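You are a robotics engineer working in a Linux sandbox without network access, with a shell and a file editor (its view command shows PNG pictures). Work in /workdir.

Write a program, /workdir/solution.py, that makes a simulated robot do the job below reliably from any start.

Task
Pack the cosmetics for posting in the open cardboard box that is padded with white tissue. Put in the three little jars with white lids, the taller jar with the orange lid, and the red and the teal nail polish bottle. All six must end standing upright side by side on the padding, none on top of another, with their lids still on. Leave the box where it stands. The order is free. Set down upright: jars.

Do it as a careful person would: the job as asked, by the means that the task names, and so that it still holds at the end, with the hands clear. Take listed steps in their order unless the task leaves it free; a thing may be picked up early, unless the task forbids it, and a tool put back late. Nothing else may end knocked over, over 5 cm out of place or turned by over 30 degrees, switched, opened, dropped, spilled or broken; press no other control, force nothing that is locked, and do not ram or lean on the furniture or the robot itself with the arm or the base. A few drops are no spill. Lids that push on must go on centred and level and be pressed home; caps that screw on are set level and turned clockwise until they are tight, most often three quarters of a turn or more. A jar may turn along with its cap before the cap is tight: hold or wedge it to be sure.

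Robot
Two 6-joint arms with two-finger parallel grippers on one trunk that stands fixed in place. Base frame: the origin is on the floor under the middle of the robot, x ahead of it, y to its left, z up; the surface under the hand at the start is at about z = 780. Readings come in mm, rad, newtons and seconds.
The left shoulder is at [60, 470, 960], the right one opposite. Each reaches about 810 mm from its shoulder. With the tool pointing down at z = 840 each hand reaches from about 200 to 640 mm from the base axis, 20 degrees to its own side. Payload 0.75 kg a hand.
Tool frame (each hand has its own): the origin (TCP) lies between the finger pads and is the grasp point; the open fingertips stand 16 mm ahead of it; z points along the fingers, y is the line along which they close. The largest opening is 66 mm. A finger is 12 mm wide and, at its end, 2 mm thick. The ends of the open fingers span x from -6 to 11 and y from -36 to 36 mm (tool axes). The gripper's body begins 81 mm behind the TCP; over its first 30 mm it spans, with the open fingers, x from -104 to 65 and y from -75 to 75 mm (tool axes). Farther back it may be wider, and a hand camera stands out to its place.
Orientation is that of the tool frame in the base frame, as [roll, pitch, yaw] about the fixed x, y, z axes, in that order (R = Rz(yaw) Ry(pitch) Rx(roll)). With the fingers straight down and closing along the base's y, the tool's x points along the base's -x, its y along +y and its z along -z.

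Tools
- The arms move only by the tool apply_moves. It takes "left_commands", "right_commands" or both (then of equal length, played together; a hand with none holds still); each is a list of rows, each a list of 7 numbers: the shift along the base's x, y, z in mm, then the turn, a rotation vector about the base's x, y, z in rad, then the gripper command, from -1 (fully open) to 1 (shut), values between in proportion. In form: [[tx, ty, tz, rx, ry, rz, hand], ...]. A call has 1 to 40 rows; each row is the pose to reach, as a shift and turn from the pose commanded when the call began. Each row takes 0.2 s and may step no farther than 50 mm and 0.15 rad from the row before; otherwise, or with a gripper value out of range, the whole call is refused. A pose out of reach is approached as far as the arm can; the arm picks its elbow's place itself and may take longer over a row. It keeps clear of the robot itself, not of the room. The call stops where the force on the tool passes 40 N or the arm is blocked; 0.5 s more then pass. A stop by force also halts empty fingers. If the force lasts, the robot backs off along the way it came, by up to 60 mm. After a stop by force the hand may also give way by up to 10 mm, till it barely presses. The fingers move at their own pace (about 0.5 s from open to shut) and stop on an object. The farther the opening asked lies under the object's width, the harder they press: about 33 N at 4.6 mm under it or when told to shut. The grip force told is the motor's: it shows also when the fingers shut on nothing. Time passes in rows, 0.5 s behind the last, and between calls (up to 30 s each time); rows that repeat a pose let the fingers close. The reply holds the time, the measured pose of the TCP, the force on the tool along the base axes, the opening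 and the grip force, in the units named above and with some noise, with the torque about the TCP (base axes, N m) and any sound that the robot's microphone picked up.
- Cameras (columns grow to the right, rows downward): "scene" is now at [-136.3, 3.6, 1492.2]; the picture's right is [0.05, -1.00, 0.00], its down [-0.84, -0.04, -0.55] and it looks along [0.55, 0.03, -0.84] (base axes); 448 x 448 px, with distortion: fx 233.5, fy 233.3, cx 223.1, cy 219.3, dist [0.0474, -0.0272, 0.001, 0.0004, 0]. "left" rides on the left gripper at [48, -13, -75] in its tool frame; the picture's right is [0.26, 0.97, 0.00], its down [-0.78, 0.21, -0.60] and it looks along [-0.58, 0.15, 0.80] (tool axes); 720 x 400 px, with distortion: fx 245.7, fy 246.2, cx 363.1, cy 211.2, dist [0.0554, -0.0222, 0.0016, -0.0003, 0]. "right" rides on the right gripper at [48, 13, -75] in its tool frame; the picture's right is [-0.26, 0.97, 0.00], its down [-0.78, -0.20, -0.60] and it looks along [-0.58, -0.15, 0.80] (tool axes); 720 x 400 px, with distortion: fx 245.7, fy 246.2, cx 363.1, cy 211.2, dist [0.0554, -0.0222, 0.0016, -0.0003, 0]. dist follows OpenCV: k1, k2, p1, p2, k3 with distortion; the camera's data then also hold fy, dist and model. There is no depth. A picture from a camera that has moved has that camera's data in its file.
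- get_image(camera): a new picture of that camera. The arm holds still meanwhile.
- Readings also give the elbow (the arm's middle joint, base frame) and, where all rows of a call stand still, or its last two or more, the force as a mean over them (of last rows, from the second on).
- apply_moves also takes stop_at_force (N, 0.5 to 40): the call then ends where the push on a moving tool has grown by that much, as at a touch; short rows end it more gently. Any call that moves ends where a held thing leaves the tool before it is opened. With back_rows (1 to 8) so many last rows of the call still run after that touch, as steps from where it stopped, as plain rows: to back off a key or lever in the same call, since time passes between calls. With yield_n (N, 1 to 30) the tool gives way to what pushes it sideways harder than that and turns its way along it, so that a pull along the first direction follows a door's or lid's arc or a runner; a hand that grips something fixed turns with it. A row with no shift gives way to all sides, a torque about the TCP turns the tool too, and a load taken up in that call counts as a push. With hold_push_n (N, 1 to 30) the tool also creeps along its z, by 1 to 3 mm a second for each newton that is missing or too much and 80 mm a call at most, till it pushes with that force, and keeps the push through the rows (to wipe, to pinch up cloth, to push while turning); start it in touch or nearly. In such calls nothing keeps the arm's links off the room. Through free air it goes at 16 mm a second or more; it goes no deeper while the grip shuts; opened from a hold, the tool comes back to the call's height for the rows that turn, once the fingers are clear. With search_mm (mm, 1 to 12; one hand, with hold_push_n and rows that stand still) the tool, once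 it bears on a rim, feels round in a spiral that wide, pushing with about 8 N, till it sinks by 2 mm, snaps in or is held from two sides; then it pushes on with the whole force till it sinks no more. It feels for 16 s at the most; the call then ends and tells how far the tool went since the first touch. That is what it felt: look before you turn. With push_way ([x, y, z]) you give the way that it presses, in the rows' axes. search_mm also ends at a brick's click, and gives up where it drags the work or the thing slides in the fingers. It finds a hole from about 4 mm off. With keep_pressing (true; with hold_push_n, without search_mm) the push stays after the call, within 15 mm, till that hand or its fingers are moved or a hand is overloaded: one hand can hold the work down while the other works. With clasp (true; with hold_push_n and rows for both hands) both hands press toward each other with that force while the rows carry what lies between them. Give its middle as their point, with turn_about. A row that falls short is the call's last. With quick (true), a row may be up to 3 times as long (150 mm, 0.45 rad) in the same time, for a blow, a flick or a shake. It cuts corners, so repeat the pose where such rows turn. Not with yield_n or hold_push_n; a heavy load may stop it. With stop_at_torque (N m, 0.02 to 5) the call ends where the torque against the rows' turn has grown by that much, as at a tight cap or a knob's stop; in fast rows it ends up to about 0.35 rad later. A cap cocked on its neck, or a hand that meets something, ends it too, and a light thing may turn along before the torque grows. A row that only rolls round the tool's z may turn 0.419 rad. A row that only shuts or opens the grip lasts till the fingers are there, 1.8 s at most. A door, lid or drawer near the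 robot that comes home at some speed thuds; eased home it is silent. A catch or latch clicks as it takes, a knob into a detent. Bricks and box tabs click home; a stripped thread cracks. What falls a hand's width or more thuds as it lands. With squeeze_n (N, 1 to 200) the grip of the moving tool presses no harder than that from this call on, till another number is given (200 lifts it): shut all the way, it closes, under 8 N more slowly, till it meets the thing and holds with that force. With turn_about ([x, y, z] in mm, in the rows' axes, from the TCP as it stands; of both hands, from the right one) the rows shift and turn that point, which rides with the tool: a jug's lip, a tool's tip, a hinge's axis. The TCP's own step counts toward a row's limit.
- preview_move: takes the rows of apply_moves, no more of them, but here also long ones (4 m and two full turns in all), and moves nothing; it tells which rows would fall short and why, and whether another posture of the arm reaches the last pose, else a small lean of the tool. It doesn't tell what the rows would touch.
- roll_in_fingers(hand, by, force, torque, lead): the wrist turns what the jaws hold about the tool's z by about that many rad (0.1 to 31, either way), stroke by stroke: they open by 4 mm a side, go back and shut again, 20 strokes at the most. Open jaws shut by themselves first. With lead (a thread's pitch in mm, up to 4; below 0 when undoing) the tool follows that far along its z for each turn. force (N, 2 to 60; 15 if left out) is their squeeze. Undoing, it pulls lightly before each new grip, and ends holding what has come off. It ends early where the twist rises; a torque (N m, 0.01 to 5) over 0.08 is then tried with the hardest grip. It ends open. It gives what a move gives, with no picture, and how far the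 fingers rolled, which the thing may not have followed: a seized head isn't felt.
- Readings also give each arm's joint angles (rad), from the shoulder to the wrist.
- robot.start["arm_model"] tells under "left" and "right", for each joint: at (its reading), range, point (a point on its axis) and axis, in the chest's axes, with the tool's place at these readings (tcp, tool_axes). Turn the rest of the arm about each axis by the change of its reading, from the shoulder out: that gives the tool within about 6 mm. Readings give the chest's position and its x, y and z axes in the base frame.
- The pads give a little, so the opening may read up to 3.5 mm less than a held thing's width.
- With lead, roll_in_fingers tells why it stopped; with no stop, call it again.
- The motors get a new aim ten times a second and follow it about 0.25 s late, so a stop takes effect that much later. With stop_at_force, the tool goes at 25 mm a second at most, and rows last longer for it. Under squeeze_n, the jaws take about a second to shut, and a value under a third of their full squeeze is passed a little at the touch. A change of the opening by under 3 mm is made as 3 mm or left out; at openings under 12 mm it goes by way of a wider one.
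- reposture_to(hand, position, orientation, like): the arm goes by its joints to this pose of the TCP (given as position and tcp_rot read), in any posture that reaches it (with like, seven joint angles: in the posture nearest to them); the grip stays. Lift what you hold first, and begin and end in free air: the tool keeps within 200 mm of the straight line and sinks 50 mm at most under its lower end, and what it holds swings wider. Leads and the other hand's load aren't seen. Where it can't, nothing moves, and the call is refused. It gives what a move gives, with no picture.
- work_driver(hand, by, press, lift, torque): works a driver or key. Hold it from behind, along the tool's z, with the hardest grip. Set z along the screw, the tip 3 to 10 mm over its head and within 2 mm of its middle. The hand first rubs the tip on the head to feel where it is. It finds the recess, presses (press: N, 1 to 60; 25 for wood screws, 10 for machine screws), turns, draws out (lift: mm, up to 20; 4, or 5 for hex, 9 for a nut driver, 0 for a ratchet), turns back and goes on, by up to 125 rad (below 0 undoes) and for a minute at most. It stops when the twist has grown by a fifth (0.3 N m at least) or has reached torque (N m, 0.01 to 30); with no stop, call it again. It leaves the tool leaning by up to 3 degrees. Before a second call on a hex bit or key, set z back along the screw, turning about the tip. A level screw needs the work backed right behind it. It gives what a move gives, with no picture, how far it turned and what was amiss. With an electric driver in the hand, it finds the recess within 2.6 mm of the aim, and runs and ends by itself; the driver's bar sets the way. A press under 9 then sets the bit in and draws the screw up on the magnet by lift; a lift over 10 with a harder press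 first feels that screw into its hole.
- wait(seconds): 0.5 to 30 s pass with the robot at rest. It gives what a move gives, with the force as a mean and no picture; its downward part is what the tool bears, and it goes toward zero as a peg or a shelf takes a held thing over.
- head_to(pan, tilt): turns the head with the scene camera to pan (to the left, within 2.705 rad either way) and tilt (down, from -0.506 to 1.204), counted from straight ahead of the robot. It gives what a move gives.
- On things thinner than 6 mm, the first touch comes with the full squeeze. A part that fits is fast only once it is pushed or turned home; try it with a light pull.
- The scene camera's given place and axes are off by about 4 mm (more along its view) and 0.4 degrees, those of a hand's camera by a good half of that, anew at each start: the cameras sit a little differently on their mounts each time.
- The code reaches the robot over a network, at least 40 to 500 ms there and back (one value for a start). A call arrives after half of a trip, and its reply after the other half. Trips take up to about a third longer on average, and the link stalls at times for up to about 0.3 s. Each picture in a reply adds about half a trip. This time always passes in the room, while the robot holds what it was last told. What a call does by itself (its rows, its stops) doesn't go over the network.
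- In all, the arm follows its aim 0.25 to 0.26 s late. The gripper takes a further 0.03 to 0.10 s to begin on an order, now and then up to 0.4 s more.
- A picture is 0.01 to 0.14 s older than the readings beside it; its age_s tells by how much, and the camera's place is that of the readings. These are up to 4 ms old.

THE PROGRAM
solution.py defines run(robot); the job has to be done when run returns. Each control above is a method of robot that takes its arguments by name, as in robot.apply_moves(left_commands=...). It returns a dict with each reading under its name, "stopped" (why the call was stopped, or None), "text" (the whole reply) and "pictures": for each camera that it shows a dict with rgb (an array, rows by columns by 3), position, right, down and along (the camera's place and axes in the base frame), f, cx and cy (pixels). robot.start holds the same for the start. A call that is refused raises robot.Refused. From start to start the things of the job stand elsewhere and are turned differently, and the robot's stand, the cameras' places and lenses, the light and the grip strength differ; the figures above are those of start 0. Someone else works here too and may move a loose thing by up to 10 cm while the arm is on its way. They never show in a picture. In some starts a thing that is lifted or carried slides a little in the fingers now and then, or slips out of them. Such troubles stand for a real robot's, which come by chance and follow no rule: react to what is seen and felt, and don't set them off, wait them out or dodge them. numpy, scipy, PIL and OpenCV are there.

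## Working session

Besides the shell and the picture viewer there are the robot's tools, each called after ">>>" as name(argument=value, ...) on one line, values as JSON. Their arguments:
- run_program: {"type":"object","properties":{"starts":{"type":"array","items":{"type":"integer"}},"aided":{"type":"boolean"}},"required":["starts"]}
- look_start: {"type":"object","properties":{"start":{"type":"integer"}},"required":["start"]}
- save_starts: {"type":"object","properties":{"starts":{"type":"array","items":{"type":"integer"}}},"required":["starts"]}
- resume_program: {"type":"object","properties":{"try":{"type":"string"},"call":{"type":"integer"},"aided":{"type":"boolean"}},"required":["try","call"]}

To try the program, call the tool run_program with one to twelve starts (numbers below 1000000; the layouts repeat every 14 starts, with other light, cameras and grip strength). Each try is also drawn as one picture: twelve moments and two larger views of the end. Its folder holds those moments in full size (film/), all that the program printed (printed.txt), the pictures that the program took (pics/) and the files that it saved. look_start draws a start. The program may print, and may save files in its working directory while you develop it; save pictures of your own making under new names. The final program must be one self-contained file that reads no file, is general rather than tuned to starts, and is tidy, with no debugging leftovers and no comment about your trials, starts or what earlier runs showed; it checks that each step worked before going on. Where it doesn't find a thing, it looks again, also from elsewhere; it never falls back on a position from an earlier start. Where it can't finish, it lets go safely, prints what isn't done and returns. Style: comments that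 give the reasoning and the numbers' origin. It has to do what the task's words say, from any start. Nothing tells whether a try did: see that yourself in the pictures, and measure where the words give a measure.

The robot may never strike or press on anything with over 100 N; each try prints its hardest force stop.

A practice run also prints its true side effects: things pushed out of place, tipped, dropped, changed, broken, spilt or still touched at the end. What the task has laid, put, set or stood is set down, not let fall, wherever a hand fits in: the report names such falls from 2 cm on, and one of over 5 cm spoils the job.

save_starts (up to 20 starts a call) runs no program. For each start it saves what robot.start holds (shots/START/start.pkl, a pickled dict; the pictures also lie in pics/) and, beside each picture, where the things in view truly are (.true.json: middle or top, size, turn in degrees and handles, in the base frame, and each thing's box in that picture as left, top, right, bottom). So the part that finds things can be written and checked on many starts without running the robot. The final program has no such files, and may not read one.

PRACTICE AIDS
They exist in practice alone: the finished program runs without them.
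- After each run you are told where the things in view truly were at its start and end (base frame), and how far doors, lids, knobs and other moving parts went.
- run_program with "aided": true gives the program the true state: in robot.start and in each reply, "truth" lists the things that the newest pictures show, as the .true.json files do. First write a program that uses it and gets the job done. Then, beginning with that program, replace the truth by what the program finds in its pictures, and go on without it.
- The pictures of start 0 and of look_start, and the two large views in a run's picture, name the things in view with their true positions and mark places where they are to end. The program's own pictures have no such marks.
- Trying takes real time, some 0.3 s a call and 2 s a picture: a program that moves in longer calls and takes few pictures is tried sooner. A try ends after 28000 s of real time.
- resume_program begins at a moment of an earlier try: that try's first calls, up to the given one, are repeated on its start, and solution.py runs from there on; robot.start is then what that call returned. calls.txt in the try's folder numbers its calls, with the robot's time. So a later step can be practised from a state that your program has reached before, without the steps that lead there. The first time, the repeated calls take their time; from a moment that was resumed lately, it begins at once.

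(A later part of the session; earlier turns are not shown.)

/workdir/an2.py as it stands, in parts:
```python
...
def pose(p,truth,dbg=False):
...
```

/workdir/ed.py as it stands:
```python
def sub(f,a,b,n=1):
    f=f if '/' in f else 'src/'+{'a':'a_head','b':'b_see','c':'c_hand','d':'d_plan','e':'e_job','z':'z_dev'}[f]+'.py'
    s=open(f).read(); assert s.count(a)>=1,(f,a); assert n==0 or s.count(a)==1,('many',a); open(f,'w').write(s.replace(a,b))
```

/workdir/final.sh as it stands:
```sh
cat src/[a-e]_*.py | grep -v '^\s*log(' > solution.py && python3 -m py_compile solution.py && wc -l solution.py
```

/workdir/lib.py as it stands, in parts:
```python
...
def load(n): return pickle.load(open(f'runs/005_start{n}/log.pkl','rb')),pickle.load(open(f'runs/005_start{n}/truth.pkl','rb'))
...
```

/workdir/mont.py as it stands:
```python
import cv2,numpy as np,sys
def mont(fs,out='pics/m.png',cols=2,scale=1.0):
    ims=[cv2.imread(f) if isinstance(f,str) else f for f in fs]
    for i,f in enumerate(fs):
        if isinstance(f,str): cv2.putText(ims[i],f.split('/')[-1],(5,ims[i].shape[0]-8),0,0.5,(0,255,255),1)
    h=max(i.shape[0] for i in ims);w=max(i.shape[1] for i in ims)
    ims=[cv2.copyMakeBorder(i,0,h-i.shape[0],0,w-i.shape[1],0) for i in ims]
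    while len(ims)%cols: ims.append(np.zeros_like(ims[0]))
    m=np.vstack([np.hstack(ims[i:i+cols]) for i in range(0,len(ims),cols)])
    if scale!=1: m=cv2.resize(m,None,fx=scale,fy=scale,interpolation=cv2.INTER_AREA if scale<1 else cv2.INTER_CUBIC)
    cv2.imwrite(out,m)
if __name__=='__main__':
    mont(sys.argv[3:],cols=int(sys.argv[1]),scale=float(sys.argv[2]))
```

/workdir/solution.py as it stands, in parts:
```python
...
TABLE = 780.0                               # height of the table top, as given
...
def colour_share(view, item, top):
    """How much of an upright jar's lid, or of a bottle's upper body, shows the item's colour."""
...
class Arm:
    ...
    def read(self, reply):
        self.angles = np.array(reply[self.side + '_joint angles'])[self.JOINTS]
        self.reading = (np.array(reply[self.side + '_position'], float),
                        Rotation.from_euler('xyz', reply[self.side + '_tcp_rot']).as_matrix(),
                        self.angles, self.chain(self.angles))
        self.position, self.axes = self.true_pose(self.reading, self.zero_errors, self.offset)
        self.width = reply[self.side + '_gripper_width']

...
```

```bash
cd /workdir && cat src/e_job.py
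```

```text
# ------------------------------------------------------------------ the job

# Here a hand hides nothing from the head camera and is out of the other arm's way.
PARK = {'left': np.array([300.0, 380.0, 1060.0]), 'right': np.array([300.0, -380.0, 1060.0])}
HOVER = 42.0                                 # from a cap to the TCP for the aiming look
CRUISE = TABLE + 145                         # here the fingertips pass over the tallest item
SETBACKS = 8                                 # an item is given up after so many


class Surprise(Exception):
    """Something is not as expected, so the table has to be looked over anew."""


class Job:
    def __init__(self, robot):
        self.robot = robot
        self.arms = [Arm(robot, side) for side in ('left', 'right')]
        self.arm = None                      # the one at work
        self.items = cosmetics()
        self.overview = self.table = None    # the head's last view, and what is known from it
        self.plan = {}                       # item: (u, v, yaw, lean) in the box's axes
        self.held = None
        self.load = None                     # the held item's hull in tool axes
        self.home = None                     # where it was taken: its foot and the tool's axes
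        self.gripped = 0.0                   # the opening when it was taken

    def packed(self):
        return [item for item in self.items if item.spot is not None]

    def queue(self):
        """The items still to see to. A tall one that lies waits till there is room to stand it up."""
        todo = [item for item in self.items if (item.spot is None or item.in_doubt) and item.setbacks < SETBACKS]
        return sorted(todo, key=lambda item: item.lying and item.colour != 'white')

    def arm_for(self, xy):
        return self.arms[int(xy[1] < 0)]

    # Moving about

    def travel(self, position, axes, arm=None):
        """Rise as far as need be, cross over to `position` and come down to it."""
        arm = arm or self.arm
        ends = [(arm.position, arm.axes), (position, axes)]
        # A hand that leans far is set upright for the way, which keeps the wrist off its limits.
        inner = [(p, a if abs(leaning(a)) < 0.6 else tool_axes(heading(a), 0.0)) for p, a in ends]
        # The wrist can't turn through its back, so a wide turn goes by way of the middle.
        rolls = [wrap(heading(a) - bearing(p - arm.shoulder)) for p, a in inner]
        if abs(rolls[0] - rolls[1]) > 2:
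            middle, lean = (arm.position + position) / 2, np.mean([leaning(a) for _, a in inner])
            inner.insert(1, (middle, tool_axes(bearing(middle - arm.shoulder) + np.mean(rolls), lean)))
        way = [ends[0], *inner, ends[1]]
        height = CRUISE
        if self.held:
            height = self.table.clear_height(np.vstack([hand_points(arm.width), self.load]), way)
        way = [ends[0], *[(np.r_[p[:2], max(p[2], height)], a) for p, a in way], ends[1]]
        for before, after in zip(way, way[1:]):
            if np.linalg.norm(after[0] - before[0]) > 6 or abs(after[1] - before[1]).max() > 0.02:
                if not arm.move(*after):
                    raise Surprise('the %s arm was stopped on its way' % arm.side)

    def park(self, arm):
        if np.linalg.norm(arm.position - PARK[arm.side]) > 40:
            self.travel(PARK[arm.side], tool_axes(0.0, 0.0), arm)

    def take_arm(self, xy):
        """Get the arm on this side of the table ready for work, and the other out of its way."""
        arm = self.arm_for(xy)
        self.park(self.arms[1 - self.arms.index(arm)])
        self.arm = arm
        if not arm.sightings:
            self.calibrate()
        if arm.box is None:
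            self.place_box()
        return arm

    # Looking

    def look_at(self, points, distance, roll=0.0, lean=0.0):
        """The hand's view of some points, from as near the given posture as the arm reaches."""
        arm, middle = self.arm, points.mean(0)
        more_roll, more_lean = np.mgrid[-0.8:0.8:9j, 0:0.5:6j].reshape(2, -1)
        axes = tool_axes(bearing(middle - arm.shoulder) + roll + more_roll, np.minimum(lean + more_lean, 0.55))
        # The points go to the picture's upper edge, as far from the fingers as they can.
        aside = (((points - middle) @ axes + [0, 0, distance]) @ arm.picture_edge).max(1)
        tcp = middle + axes[..., 0] * aside[:, None] - axes @ (CAMERA + [0, 0, distance])
        tcp[:, 2] = np.maximum(tcp[:, 2], CRUISE)
        best = np.argmin(posture_risk(arm.shoulder, tcp, axes, 0) + more_roll ** 2 + more_lean ** 2)
        arm.opening = OPEN
        self.travel(tcp[best], axes[best])
        picture = arm.picture()
        if len(arm.camera_shifts) < 3 and arm.width > OPEN - 2:
            arm.find_camera(picture)
        return arm.view(picture)

    def survey(self):
        """Find the box and the standing items with the head camera."""
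        for arm in self.arms:
            self.park(arm)
        # At a tilt of 0.95 the table fills the middle of the picture.
        for pan, tilt in ((0.0, 0.95), (0.25, 0.8), (-0.25, 1.1)):
            self.robot.head_to(pan=pan, tilt=tilt)
            self.overview = View(self.robot.get_image(camera='scene')['pictures']['scene'])
            self.overview.read_colours()
            box = search_box(self.overview)
            if box is not None:
                break
        else:
            raise Surprise('the box is not to be seen')
        for colour in ('white', 'red', 'teal', 'orange'):
            group = [item for item in self.items if item.colour == colour and item.spot is None and not item.lying]
            if group:
                place_standing(self.overview, group, box)
        if self.table is None:
            self.table = Table(box, self.items)
        # The box looks alike from both ends, but the spots in it must keep their meaning.
        box[2] = self.table.box[2] + wrap(box[2] - self.table.box[2], np.pi)
        if abs((box - self.table.box) * [1, 1, BOX_HALF[0]]).max() > 8:
            self.table.box = box
            for arm in self.arms:
                arm.box = None
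        log('survey', self.table.box, [(i.name, i.foot) for i in self.items])

    def calibrate(self):
        """Look at the items on the arm's side from three postures, and learn its errors from them."""
        arm = self.arm
        group = [item for item in self.items
                 if item.foot is not None and not item.lying and self.arm_for(item.foot) is arm]
        for distance, roll, lean in ((280, 0.0, 0.0), (220, 0.9, 0.0), (240, -0.6, 0.3)) if group else ():
            view = self.look_at(np.vstack([item.hull() for item in group]), distance, roll, lean)
            seen = [(item, sight(view, item, item.foot, 20 if arm.sightings else 40)) for item in group]
            arm.learn(view, [(item.top, top, item.cap) for item, top in seen if top is not None])
        log('calib', arm.side, np.degrees(arm.zero_errors), arm.offset, arm.camera_shift)

    def place_box(self):
        """Find the box as the arm's own camera has it; two views in a row have to agree."""
        arm, found = self.arm, []
        for roll, lean in ((0.5, 0.0), (-0.5, 0.0), (0.0, 0.3), (1.0, 0.2), (-0.2, 0.1)):
            view = self.look_at(rim_corners(self.table.box), 230, roll, lean)
            fit = refit_box(view, found[-1] if found else self.table.box, 18, arm.position)
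            found += fit[:1] if fit else []
            if len(found) > 1 and abs((found[-1] - found[-2]) * [1, 1, BOX_HALF[0]]).max() < 9:
                arm.box = (found[-1] + found[-2]) / 2
                log('calib box', arm.side, arm.box[:2] - self.table.box[:2])
                return
        raise Surprise('the box is not where it stood')

    def inspect(self, points, roll):
        """Look into the box; returns the packed items that are seen standing, and notes where."""
        arm = self.arm
        view = self.look_at(points, 200, roll)
        box, rim = refit_box(view, arm.box, 9, arm.position) or (arm.box, RIM)
        seen = set()
        for item in self.packed():
            if item.shows_in_box:
                top = sight(view, item, np.r_[box_to_base(box, item.spot), FLOOR + rim - RIM], 16, 2)
                log('   packed', item.name, item.spot, None if top is None else base_to_box(box, top))
                if top is not None:
                    item.spot, item.last, item.in_doubt = base_to_box(box, top), top[:2], False
                    seen.add(item)
        return seen

    def verify(self, item):
        """See that the item just packed stands, and so do the bottles, which tip easily.

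        Two of the jars vanish in the tissue; for them the touch at full depth has to do.
        """
        unseen = {other for other in self.packed() if other.bottle or other is item and item.shows_in_box}
        if unseen:
            unseen -= self.inspect(rim_corners(self.arm.box), 0.0)
        for other in self.packed():
            for roll in (0.7, -0.7):         # a wall or a taller item may hide it, but not from above
                if other in unseen:
                    unseen -= self.inspect(np.r_[box_to_base(self.arm.box, other.spot), RIM][None], roll)
        # One in doubt is looked for like a missing one, but its spot is kept free meanwhile.
        for other in unseen:
            other.in_doubt = True
        if unseen:
            raise Surprise('not all that was packed is seen standing')

    def examine(self, view, item, xy, within):
        """The item's foot and axis if a hand's view shows it near `xy`, else None."""
        def vacant(place):
            return all(np.linalg.norm(place[:2] - other.last) > 25 for other in self.items
                       if other is not item and (other.foot is not None or other.spot is not None))

        fits = [fit_lying(view, item, place, TABLE) for place, _ in search_colour(view, item, xy, within)[:4]
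                if vacant(place) and not in_box(self.arm.box, place)]
        log('   lying fits', fits)
        # Lying items rate about 0.6, standing ones and the things round about 0.3 or less.
        *lying, rating = max(fits, key=lambda fit: fit[2], default=(0,))
        if item.bottle and rating > 0.42:    # the end of its cap could pass for a standing one's top
            return lying
        for floor, inside in ((TABLE, False), (FLOOR, True)):
            for place, _ in search_standing(view, item, xy, within, floor)[:4]:
                if vacant(place) and in_box(self.arm.box, place) == inside:
                    top = sight(view, item, np.r_[place, floor], 6, 3)
                    if top is not None:
                        return np.r_[top[:2], floor], UP
        return lying if rating > 0.35 else None

    def find(self, item):
        """Look for an item where it last was, where the head camera shows its colour, then all over."""
        places = [] if item.last is None else [item.last]
        places += [xy for xy, _ in search_colour(self.overview, item, *WORK_AREA)[:3]]
        places += [self.table.box[:2], *[WORK_AREA[0] + [-20, y] for y in (130, 330, -330, -130)]]
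        for xy in places:
            self.take_arm(xy)
            before = None
            # Two views from different sides have to agree, which a look-alike seldom does.
            for roll, distance, within in ((0.0, 280, 110), (0.6, 220, 50), (-0.6, 220, 50)):
                # The hand stays before the things at the back, some of which are tall.
                area = View.grid(np.minimum(xy, [self.table.clutter, np.inf]), within, within, TABLE + 20)
                view = self.look_at(area.reshape(-1, 3), distance, roll + RNG.uniform(-0.2, 0.2))
                found = self.examine(view, item, xy, within)
                log('find', item.name, xy, found)
                if found is None and before is None:
                    break
                if found is not None:
                    if before and np.linalg.norm(found[0] - before[0]) < 10 and found[1] @ before[1] > 0.96:
                        axis = found[1] + before[1]
                        item.settle((found[0] + before[0]) / 2, axis / np.linalg.norm(axis))
                        item.spot, item.in_doubt = None, False
                        if in_box(self.arm.box, item.foot):
                            item.foot, item.spot = None, base_to_box(self.arm.box, item.foot)
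                        return True
                    before, xy = found, (found[0] + found[1] * item.height / 2)[:2]
        return False

    # Handling

    def grasp(self, item, tcp, axes, opening, width):
        """Come down on an item and take it; `width` is what the fingers should find."""
        arm = self.arm
        arm.opening = opening
        # The fingertips may meet the table up to a centimetre early.
        near = max(tcp[2] + 4, TABLE + 12 - (hand_points(opening)[len(BODY):] @ axes[2]).min())
        if arm.lower(tcp[:2], axes, tcp[2], near) and arm.position[2] > near + 1:
            raise Surprise('the fingers met something on the way down to the %s' % item.name)
        log('   pos err', arm.position - tcp)
        load = (item.hull() - arm.position) @ arm.axes
        arm.grip(0)
        log('   width', arm.width)
        # The pads give, so the opening reads up to 3.5 mm less.
        if not -6 < arm.width - width < 2.5:
            raise Surprise('the fingers did not close on the %s' % item.name)
        # Closing, the fingers have brought it to their middle.
        self.load = load - [0, load[:2, 1].mean(), 0]
        self.held, self.home, self.gripped = item, (item.foot, arm.axes), arm.width
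        item.foot = None

    def pick(self, item, lean):
        """Take a standing item by its lid or cap, aiming with a look from just above."""
        arm = self.arm
        axes = tool_axes(self.table.grasps(item, arm.shoulder, np.array([lean]))[0][0], lean)
        arm.opening = OPEN
        self.travel(item.top - HOVER * axes[:, 2], axes)
        view = arm.look()
        top = sight(view, item, item.foot, 14)
        if top is None:
            item.foot = None
            raise Surprise('the %s is not where it stood' % item.name)
        top, = arm.learn(view, [(item.top, top, item.cap)])
        log('   top', top - item.top)
        # The cap's size in the picture tells its height about as well as the arm's readings do.
        item.settle(np.r_[top[:2], (top[2] - item.height + TABLE) / 2], UP)
        self.grasp(item, item.foot + item.grip * UP - PAD * axes[:, 0], axes, item.opening, 2 * item.cap)

    def carried(self):
        """The held item's hull in the base frame."""
        return self.arm.position + self.load @ self.arm.axes.T

    def over(self, foot, axes):
        """The TCP's place that brings the held item's foot to this point."""
        return foot - axes @ self.load[0]

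    def holding(self):
        return self.held is not None and self.arm.width > self.gripped - 5

    def check_hold(self):
        """See whether the upright item has slid down in the fingers; returns the view."""
        arm, item, top = self.arm, self.held, self.carried()[1]
        if not self.holding():
            raise Surprise('the %s has slipped out' % item.name)
        view = arm.look()
        fits = [fit_cap(view, item, top - slide * UP, [1.5, 1.5, 3, 0]) for slide in (0, 8, 16, 24)]
        pose, share = max(fits, key=lambda fit: fit[1] - 0.005 * abs(fit[0][2] - top[2]))
        log('   in hand', pose[:3] - top, share, 'width', arm.width, [round(f[1], 2) for f in fits])
        if share > 0.6 and pose[2] < top[2] - 4:
            self.load = self.load + (pose[:3] - top) @ arm.axes * [1, 0, 1]
            log('   SLID')
        return view

    def set_down(self, foot, axes, opening, doubt=np.inf):
        """Lower the held item till it rests and leave it, unless that is over `doubt` too high."""
        arm, item, target = self.arm, self.held, self.over(foot, axes)
        # The surface is felt for from 9 mm before to 15 mm beyond where it is due.
        arm.lower(target[:2], axes, target[2] - 15, target[2] + 9)
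        log('   touch', True, arm.position - target)
        if not self.holding():
            raise Surprise('the %s has slipped out' % item.name)
        if self.carried()[0, 2] > foot[2] + doubt:
            self.check_hold()
            if self.carried()[0, 2] > foot[2] + doubt:
                item.bumps.append(self.plan[item][:2])
                raise Surprise('the %s met something on its way down' % item.name)
        item.last = self.carried()[:2, :2].mean(0)
        self.let_go(opening)

    def let_go(self, opening):
        """Open, and draw the fingers straight up from where they held, the first part with care."""
        arm = self.arm
        xy, axes = arm.position[:2], arm.axes
        log('   before', arm.position)
        arm.grip(opening)
        self.held = None
        log('   opened', arm.position[:2] - xy, arm.position[2], opening)
        for z in (arm.position[2] + 10, arm.position[2] + 30, CRUISE):
            if CRUISE >= z > arm.position[2] + 5:
                arm.move(np.r_[xy, z], axes)
                log('   up', arm.position[:2] - xy)

    def replan(self):
        """Plan for all that are left; returns the next one's step and its opening for letting go."""
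        todo = [item for item in self.queue() if item.foot is not None]
        entries = []
        for item in todo:
            shoulder = self.arm_for(item.foot).shoulder
            entries.append((item, np.r_[base_to_box(self.table.box, shoulder), shoulder[2]],
                            0 * LEANS if item.lying else self.table.grasps(item, shoulder, LEANS)[1]))
        hint = [self.plan[item] for item in todo] if set(todo) <= set(self.plan) else None
        self.plan = dict(zip(todo, plan_packing(entries, self.packed(), hint)))
        return self.plan[todo[0]], release_opening(self.plan[todo[0]], entries[0], self.packed())

    def pack(self, item):
        """Move a standing item to its spot in the box."""
        arm = self.take_arm(item.foot)
        step, opening = self.replan()
        spot, (yaw, lean) = step[:2], step[2:]
        log(item.name, self.plan[item] * [1, 1, 57.3, 57.3])
        self.pick(item, lean)
        above = FLOOR + rise_over(self.packed())
        if not arm.move(self.over(np.r_[self.home[0][:2], above], arm.axes), arm.axes):
            raise Surprise('the %s came loose or was caught as it was lifted' % item.name)
        self.check_hold()
        if TIPS - self.load[1, 2] < 13:
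            raise Surprise('the %s has slid to the fingertips' % item.name)
        axes = tool_axes(yaw + arm.box[2], lean)
        self.travel(self.over(np.r_[box_to_base(arm.box, spot), above], axes), axes)
        # The descent is aimed by the rim as it shows from here.
        view = self.check_hold()
        view.hide(self.carried(), 5)
        # A box that was slid lengthwise still fits with its long sides, which are 0.7 of the rim.
        # Once the box has been found anew, a poor fit is rather due to the light.
        box, _ = refit_box(view, arm.box, 9, arm.position, 0.65 if item.setbacks else 0.85) or (None, None)
        if box is None:
            arm.box = None
            raise Surprise('the box is not where it stood')
        self.set_down(np.r_[box_to_base(box, spot), FLOOR], tool_axes(yaw + box[2], lean), opening, 10)
        item.spot = base_to_box(box, item.last)
        self.verify(item)

    def stand_up(self, item):
        """Stand a lying item up on the table or, where the hand has no room for that, shift it."""
        arm = self.take_arm(item.foot)
        take, put, width = self.table.plan_turning(item, arm.shoulder)
        log('turning', item.name, width, take[0], np.degrees([heading(take[1]), leaning(take[1])]), put[0], np.degrees([heading(put[1]), leaning(put[1])]))
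        arm.opening = min(width + 24, OPEN)
        # Below this height the way down is felt for; the open fingers still clear the item here.
        self.travel(take[0] + (2 * item.radius + 15) * UP, take[1])
        self.grasp(item, *take, arm.opening, width)
        self.travel(self.over(put[0] + 25 * UP, put[1]), put[1])
        self.set_down(*put, width + 20)

    def advance(self, item):
        """Take the next step with this item."""
        if item.foot is not None and not item.lying:
            self.pack(item)
            return
        # One that lies may have been waiting for long, so it is looked at afresh.
        item.foot = None
        if not self.find(item):
            item.setbacks += SETBACKS // 2
            raise Surprise('the %s is not to be found' % item.name)
        if item.lying and item is self.queue()[0]:
            item.setbacks += 1
            self.stand_up(item)

    def recover(self):
        """Put back what the hand holds, let go, and raise the hand."""
        arm = self.arm
        if self.holding():
            foot, axes = self.home
            if np.linalg.norm(self.carried()[0, :2] - foot[:2]) > 15:
                self.travel(self.over(foot + 45 * UP, axes), axes)
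            self.set_down(foot, axes, self.gripped + 18)
            return
        if self.held:
            self.held.last = self.carried()[0, :2]
        self.let_go(arm.opening or max(arm.width, self.gripped) + 12)

    def run(self):
        upset, mishaps = True, 0
        while self.queue() and mishaps < 3 * SETBACKS:
            item = None
            try:
                if upset:
                    if self.arm:
                        self.recover()
                    self.survey()
                    upset = False
                # A missing item comes first, since it may be in the way of the others.
                item = min(self.queue(), key=lambda item: item.foot is not None)
                self.advance(item)
            except (Surprise, self.robot.Refused) as mishap:
                print('Looking again:', mishap)
                log('SURPRISE', mishap)
                upset, mishaps = True, mishaps + 1
                if item:
                    item.setbacks += 1
        self.finish(upset)

    def finish(self, upset):
        """Leave with empty hands, and tell what isn't done."""
        try:
            if upset and self.arm:
                self.recover()
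            for arm in self.arms:
                self.park(arm)
        except (Surprise, self.robot.Refused) as mishap:
            print('The hands could not be cleared:', mishap)
        for item in self.items:
            if item.spot is None:
                print('Not done: the %s is not in the box.' % item.name)
            elif item.in_doubt:
                print('Not sure: the %s was set into the box but is not seen standing there.' % item.name)


def run(robot):
    Job(robot).run()
```

```bash
cd /workdir && ls runs | tail -8; grep -n -B28 -A25 "met something" runs/027_start16/log.txt | cut -c1-200; python3 acc.py 027 2>&1 | tail -40
```

```text
025_start23
026_start16
026_start19
026_start22
027_start16
027_start19
027_start20
027_start25
143-[239]    width 16.80
144-[241]    in hand [-0.7 -0.3  1.7] 0.71 width 16.80 [0.71, 0.32, 0.34, 0.23]
145-[243]    in hand [-0.2 -0.6  1.2] 0.94 width 16.80 [0.94, 0.94, 0.05, 0.26]
146-[243]    box [ 0.1 -1.5 -0.9 -0.2  0.1  0.1] 1.00
147-[255]    touch True [ 0.5  1.4 -1.1]
148-[255]    before [302.2  98.2 842.8]
149-[257]    opened [-0.1  0.3] 842.86 31.00
150-[258]    up [-0.6  0.7]
151-[259]    up [-0.   0.4]
152-[260]    up [1.8 2. ]
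153-[262]    box [-0.1  0.  -1.4 -0.4  0.3  0. ] 0.96
154-[262]    sight eye cream [-0.1 -0.3 -0.2] 0.65 0.84
155-[262]    packed eye cream [ 24.8 -28.8] [ 24.6 -29.1]
156-[262]    sight red nail polish [ 0.2  0.1 -2.4] 0.92 0.97
157-[262]    packed red nail polish [-27.1 -22.6] [-26.9 -22.5]
158-[262]    sight teal nail polish [ 0.5  0.5 -1.7] 0.88 1.44
159-[262]    packed teal nail polish [-75.7 -25.7] [-75.1 -25.2]
160-[262]    plan risk 0.67
161-[262] night cream [-62.3  22.6  78.1  31.5]
162-[265]    sight night cream [ 0.2 -0.4 -0.4] 1.00 1.0
163-[265]    top [ 0.6 -0.5 -0.2]
164-[271]    pos err [ 0.6 -0.9  1. ]
165-[272]    width 46.40
166-[274]    in hand [ 0.8 -0.2  1.5] 1.00 width 46.40 [1.0, 1.0, 0.05, 0.0]
167-[276]    in hand [ 0.7 -0.2  0.9] 0.94 width 46.40 [0.94, 0.94, 0.11, 0.03]
168-[276]    box [-1.1 -4.  -0.8 -0.3 -0.1  0.1] 1.00
169-[281]    touch True [ 0.8  0.6 48.6]
170-[282]    in hand [ 0.5 -0.5  1.2] 1.00 width 46.40 [1.0, 1.0, 0.11, 0.08]
171:[282] SURPRISE the night cream met something on its way down
172-[293]    touch True [ 1.7  1.5 -0.4]
173-[293]    before [ 349.9 -199.3  853.5]
174-[295]    opened [0. 0.] 853.41 64.40
175-[296]    up [3.3 1.6]
176-[297]    up [1.5 0.8]
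177-[298]    up [-0.6  0.1]
178-[301] survey [373.4 135.8  -0. ] [('lip balm', None), ('brow wax', None), ('eye cream', None), ('red nail polish', None), ('teal nail polish', None), ('night cream', None)]
179-[303]    box [ 1.  -3.8 -0.3  6.5  1.   0.2] 1.00
180-[305]    box [ 3.  -2.7 -1.7  0.4  0.4 -0. ] 0.98
181-[305] calib box right [ 2.5 -5.2]
182-[307]    lying fits [(([ 456.4, -159. ,  802.5]), ([-0.9, -0.4,  0. ]), -0.10141444206237793), (([ 472.2, -184.1,  802.5]), ([-1.,  0.,  0.]), -0.14124499261379242)]
183-[307]    sight night cream [ 6.   1.7 -1.5] 1.00 0.84
184-[307] find night cream [ 350.2 -199.5] (([ 352.2, -199.8,  780. ]), ([0., 0., 1.]))
185-[309]    lying fits [(([ 275.8, -234.3,  802.5]), ([0.9, 0.5, 0. ]), 0.06505727767944336), (([ 459.5, -190.1,  802.5]), ([-1. ,  0.2,  0. ]), -0.2590481638908386), (([ 272.5, -135.7,  802.5]), ([ 
186-[309]    sight night cream [-3.  -6.2 -0. ] 1.00 0.99
187-[309] find night cream [ 352.2 -199.8] (([ 351.2, -200. ,  780. ]), ([0., 0., 1.]))
188-[309]    plan risk 2.71
189-[309] night cream [-76.4  19.8  68.   31.5]
190-[312]    sight night cream [-1.1  0.1 -0.5] 1.00 1.0
191-[312]    top [-0.7  0.1 -0.4]
192-[319]    pos err [ 1.1 -0.6  0.6]
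193-[321]    width 46.00
194-[323]    in hand [ 0.8 -1.1  1.3] 1.00 width 46.00 [1.0, 1.0, 0.05, 0.0]
195-[325]    in hand [ 0.7 -0.9  1. ] 0.86 width 46.00 [0.86, 0.86, 0.1, 0.0]
196-[325]    box [-0.  -3.6 -0.5  0.3  0.2 -0.1] 1.00
027_start16 lip[-1 -4] bro[-0 -3] MOVED4 eye[-2 -6] MOVED5 red[2 1] MOVED4 tea[3 3] MOVED4 nig[6 -2] | BOX2
027_start19 lip[-1 -4] bro[3 -1] MOVED7 TILT16>0 bro[3 -1] MOVED7 TILT16>0 eye[-4 -5] red[1 2] tea[1 -2] nig[-2 -3] 
027_start20 lip[-3 2] bro[-6 1] eye[-4 2] red[-3 -3] tea[1 -4] nig[-5 -5] 
027_start25 lip[-3 -5] bro[-3 -4] eye[-4 -4] red[-1 -2] tea[-1 -2] nig[2 -4] 
25 rms [3.  3.2] max [6.  6.4]
```

```bash
cd /workdir && cat tl.py | head -40; cat lib.py | head -60; sed -n 270,290p runs/027_start16/calls.txt | cut -c1-220; ls runs/027_start16/pics | tail -30; cat sp2.py
```

```text
import pickle,sys,glob,numpy as np
st,C=pickle.load(open(glob.glob(f'runs/*{sys.argv[1]}')[-1]+'/calls.pkl','rb'))
for key in sys.argv[2:]:
    last=None;out=[]
    for i,c in enumerate(C):
        for t in c[2].get('truth',[]) if c[0]=='get_image' else []:
            if t['name']==key and 'centre' in t:
                p=np.r_[t['centre'],t['tilt']]
                if last is None or abs(p-last).max()>.9: out.append(f"{i+1}:{p.round().astype(int).tolist()}")
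                last=p
    print(key,' '.join(out))
import glob,pickle,sys,time
src=''.join(open(f).read() for f in sorted(glob.glob('/workdir/src/[a-y]_*.py')))
open('/workdir/main.py','w').write(src)
import importlib,main
main.log=lambda *a:None
from main import *
from mont import mont
NS=[0,1,2,3,4,5,6,8,9,12,13]
def load(n): return pickle.load(open(f'runs/005_start{n}/log.pkl','rb')),pickle.load(open(f'runs/005_start{n}/truth.pkl','rb'))
def tname(it): return it.name+' cap'
def draw(im,v,P,col,k=1,off=(0,0)):
    for u in (v.pixels(P)-off+.5)*k-.5: cv2.circle(im,tuple((u.clip(-1e4,1e4)*16).astype(int)),12,col,-1,cv2.LINE_AA,4)
def ring(c,r,n=24):
    a=np.linspace(0,2*np.pi,n,endpoint=False);return np.array(c)+np.c_[r*np.cos(a),r*np.sin(a),0*a]
def rim(box,z,half=BOX_HALF):
    c=np.array([[1,-1],[1,1],[-1,1],[-1,-1],[1,-1]])*half
    s=np.vstack([np.linspace(a,b,25) for a,b in zip(c,c[1:])]);return np.c_[box_to_base(box,s),np.full(len(s),z)]
def bgr(v): return np.ascontiguousarray(v.rgb[...,::-1].clip(0,255).astype(np.uint8))
np.set_printoptions(suppress=True,precision=1,linewidth=200)
def sview(p):
    v=View(p);v.read_colours();return v
class Fake:
    def __init__(s,n): s.start=pickle.load(open(f'shots/{n}/start.pkl','rb'))
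270 426.9 s apply_moves
271 427.7 s apply_moves
272 429.6 s apply_moves
273 432.2 s apply_moves
274 432.3 s get_image
275 437.6 s apply_moves
276 437.7 s get_image
277 439.4 s apply_moves
278 440.2 s apply_moves
279 441.4 s apply_moves
280 442.3 s apply_moves
281 443.1 s apply_moves
282 443.1 s get_image
283 445.5 s apply_moves
284 450.3 s apply_moves
285 452.7 s apply_moves
286 453.4 s apply_moves
287 454.2 s apply_moves
288 455.2 s apply_moves
289 456.1 s apply_moves
290 456.9 s apply_moves
301_right.json
301_right.png
304_right.json
304_right.png
314_right.json
314_right.png
316_right.json
316_right.png
322_right.json
322_right.png
342_scene.json
342_scene.png
344_right.json
344_right.png
346_right.json
346_right.png
348_right.json
348_right.png
350_right.json
350_right.png
354_right.json
354_right.png
365_right.json
365_right.png
367_right.json
367_right.png
385_right.json
385_right.png
387_right.json
387_right.png
import pickle,sys,cv2,glob
from mont import mont
ims=[]
for a in sys.argv[1:]:
    if '_' in a: st,C=pickle.load(open(glob.glob(f'runs/*{a}')[-1]+'/calls.pkl','rb'));nm=a;continue
    i=int(a)-1
    while C[i][0]!='get_image': i-=1
    cam=C[i][1]['camera'];im=C[i][2]['pictures'][cam]['rgb'][...,::-1].copy()
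    im=cv2.resize(im[140:270,107:341],(540,300),interpolation=cv2.INTER_CUBIC) if cam=='scene' else im[:300,90:630].copy()
    cv2.putText(im,f'{nm} {i+1} {cam}',(5,290),0,.6,(0,255,255),1);ims.append(im)
mont(ims,cols=3)
```

```bash
cd /workdir && python3 - <<'E'
import pickle,numpy as np
st,C=pickle.load(open('runs/027_start16/calls.pkl','rb'))
for i in range(274,283):
    c=C[i];r=c[2]
    print(i+1,c[0],r.get('right_position'),r.get('right_contact_force'),r.get('stopped'), np.round(c[1].get('right_commands',[[0]])[-1],3) if c[0]=='apply_moves' else '')
for t in C[281][2]['truth']: print({k:t[k] for k in t if k in('name','centre','tilt','turn','size')})
E
python3 sp2.py 027_start16 276 282 325
```

```text
275 apply_moves [315.7, 145.5, 933.5] [-12.9, -28.6, -5.7] None [-4.07650e+01  3.45068e+02 -2.38700e+01 -3.90000e-02  2.80000e-02
 -3.80000e-01  1.00000e+00]
276 get_image None None None 
277 apply_moves [314.2, 141.7, 924.2] [13.5, 31.6, 0.3] None [ 9.4900e-01 -4.6000e+00  1.7078e+01  5.8000e-02 -4.0000e-03 -1.1000e-02
  1.0000e+00]
278 apply_moves [313.7, 141.2, 913.7] [13.6, 30.2, 0.6] None [ 1.0300e-01  1.9200e-01 -1.2016e+01  1.4000e-02 -4.0000e-03  3.0000e-03
  1.0000e+00]
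279 apply_moves [313.5, 138.4, 894.4] [5.6, 14.1, 2.3] None [-3.8400e-01 -1.3870e+00 -3.7105e+01 -3.2000e-02  1.1000e-02  0.0000e+00
  1.0000e+00]
280 apply_moves [316.6, 143.1, 902.5] [-7.4, -16.5, -0.7] None [ 5.230e-01  6.171e+00  4.930e-01  1.300e-02 -8.000e-03 -3.000e-03
  1.000e+00]
281 apply_moves [315.0, 142.3, 902.2] [-12.0, -26.1, -2.8] None [-2.35  -1.029 -1.069 -0.017  0.01   0.004  1.   ]
282 get_image None None None 
283 apply_moves [317.6, 149.0, 964.2] [-1.8, -4.6, -8.8] None [ 2.3150e+00  3.4640e+00  8.8198e+01  6.0000e-02 -3.2000e-02 -1.0000e-03
  1.0000e+00]
{'name': 'eye cream jar', 'centre': [401.0, 102.0, 801.0], 'size': [42.0, 42.0, 36.0], 'tilt': 0}
{'name': 'tissue box', 'size': [222.0, 108.0]}
{'name': 'brow wax jar', 'centre': [364.0, 147.0, 796.0], 'size': [39.0, 39.0, 26.0], 'tilt': 0}
{'name': 'red nail polish bottle', 'centre': [349.0, 103.0, 812.0], 'size': [31.0, 31.0, 58.0], 'tilt': 0}
{'name': 'teal nail polish bottle', 'centre': [303.0, 97.0, 812.0], 'size': [31.0, 31.0, 58.0], 'tilt': 0}
{'name': 'night cream jar', 'centre': [312.0, 144.0, 875.0], 'size': [45.0, 45.0, 85.0], 'tilt': 1}
{'name': 'night cream cap', 'centre': [312.0, 144.0, 914.0], 'size': [49.0, 49.0, 30.0], 'tilt': 1}
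{'name': 'teal nail polish cap', 'centre': [303.0, 97.0, 839.0], 'size': [18.0, 18.0, 32.0], 'tilt': 0}
{'name': 'red nail polish cap', 'centre': [349.0, 103.0, 839.0], 'size': [18.0, 18.0, 32.0], 'tilt': 0}
{'name': 'brow wax cap', 'centre': [364.0, 147.0, 806.0], 'size': [40.0, 40.0, 14.0], 'tilt': 0}
{'name': 'tissue box', 'centre': [374.0, 128.0, 816.0], 'size': [232.0, 118.0, 72.0], 'tilt': 0}
{'name': 'eye cream cap', 'centre': [401.0, 102.0, 816.0], 'size': [44.0, 44.0, 14.0], 'tilt': 0}
{'name': 'sponge', 'centre': [575.0, 140.0, 796.0]}
{'name': 'hair roller', 'centre': [537.0, 295.0, 805.0], 'size': [40.0, 40.0, 50.0], 'tilt': 0}
{'name': 'nail tip stand', 'centre': [560.0, 45.0, 797.0], 'size': [55.0, 40.0, 35.0], 'tilt': 0}
{'name': 'hair roller', 'centre': [588.0, 235.0, 805.0], 'size': [30.0, 30.0, 50.0], 'tilt': 0}
```

View /workdir/pics/m.png

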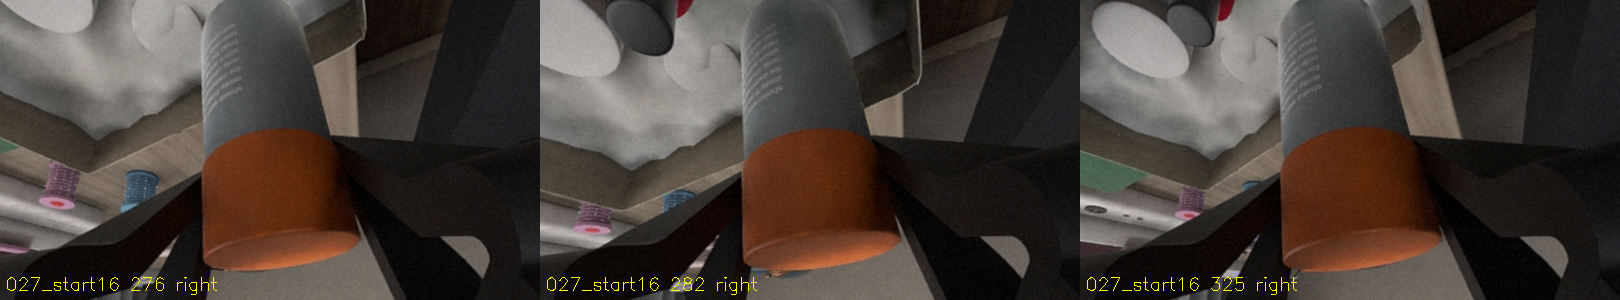

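```bash
cd /workdir && cp -r src exp/v7_src && python3 - <<'E'
from ed import sub
sub('c', """            gone = height - self.position[2]
""", """            gone = max(height - self.position[2], 0)         # a rise is a joint's play, not a touch
""")
sub('a', """BOX_HALF = np.array([116.0, 59.0])          # half length and width of the box, outside
BOX_INNER = np.array([111.0, 54.0])         # the same inside: the walls are 5 mm thick
RIM, FLOOR = TABLE + 72, TABLE + 3          # of the box; the tissue gives way fully
TISSUE = TABLE + 36                         # the tissue closes over what is lower than this
# The strip of table that the arms work on, as centre and half size.
""", """# The box measures 232 x 118 x 72 mm, with walls of 5 mm and a bottom of 3 mm.
BOX_HALF = np.array([116.0, 59.0])          # half length and width, outside
BOX_INNER = BOX_HALF - 5
RIM, FLOOR = TABLE + 72, TABLE + 3          # things stand on the bottom, as the tissue gives way fully
TISSUE = TABLE + 36                         # it fills half the box and closes over what is lower
# The strip of table that the arms work on, as centre and half size: from the table's
# near edge to where the hands, pointing down, still reach its sides.
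""")
sub('b', """            if share > 0.6 and colour_share(view, item, pose[:3]) > 0.3:
""", """            # A cap has edges nearly all round; a chance fit has them along half of it or less.
            if share > 0.6 and colour_share(view, item, pose[:3]) > 0.3:
""")
sub('b', """    if best[0] < 0.3:
        return None
""", """    if best[0] < 0.3:                        # a pale box on bare wood rates 1, a white lid under 0.1
        return None
""")
E
sh final.sh && awk 'length>120' solution.py; grep -n "log(\|zz_\|pickle\|truth\|open(" solution.py; python3 - <<'E'
import ast,re,collections
src=open('/workdir/solution.py').read()
t=ast.parse(src)
names=collections.Counter(re.findall(r'[A-Za-z_]\w*',src))
for n in ast.walk(t):
    if isinstance(n,(ast.FunctionDef,ast.ClassDef)) and names[n.name]<2: print('unused',n.name)
    if isinstance(n,ast.FunctionDef):
        st={x.id for x in ast.walk(n) if isinstance(x,ast.Name) and isinstance(x.ctx,ast.Store)}|{a.arg for a in n.args.args}
        ld={x.id for x in ast.walk(n) if isinstance(x,ast.Name) and isinstance(x.ctx,ast.Load)}
        u=st-ld-{'_','self'}
        if u: print(n.name,u)
for k,v in names.items():
    if k.isupper() and v<2: print('const',k)
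for a in set(re.findall(r'self\.(\w+)',src)):
    if len(re.findall(r'\.'+a+r'\b',src))<2: print('attr',a)
E
```

```text
1365 solution.py
148:        log = np.log(self.rgb + 8)
152:        wood = seen[(seen.mean(1) > np.log(70)) & (seen[:, 0] - seen[:, 2] > 0.08)]
const BORDER_REPLICATE
const INTER_CUBIC
const MORPH_TOPHAT
attr pack
attr examine
attr finish
attr place_box
attr stand_up
attr reach_for
attr survey
attr calibrate
attr verify
attr pick
attr replan
attr advance
attr find
```

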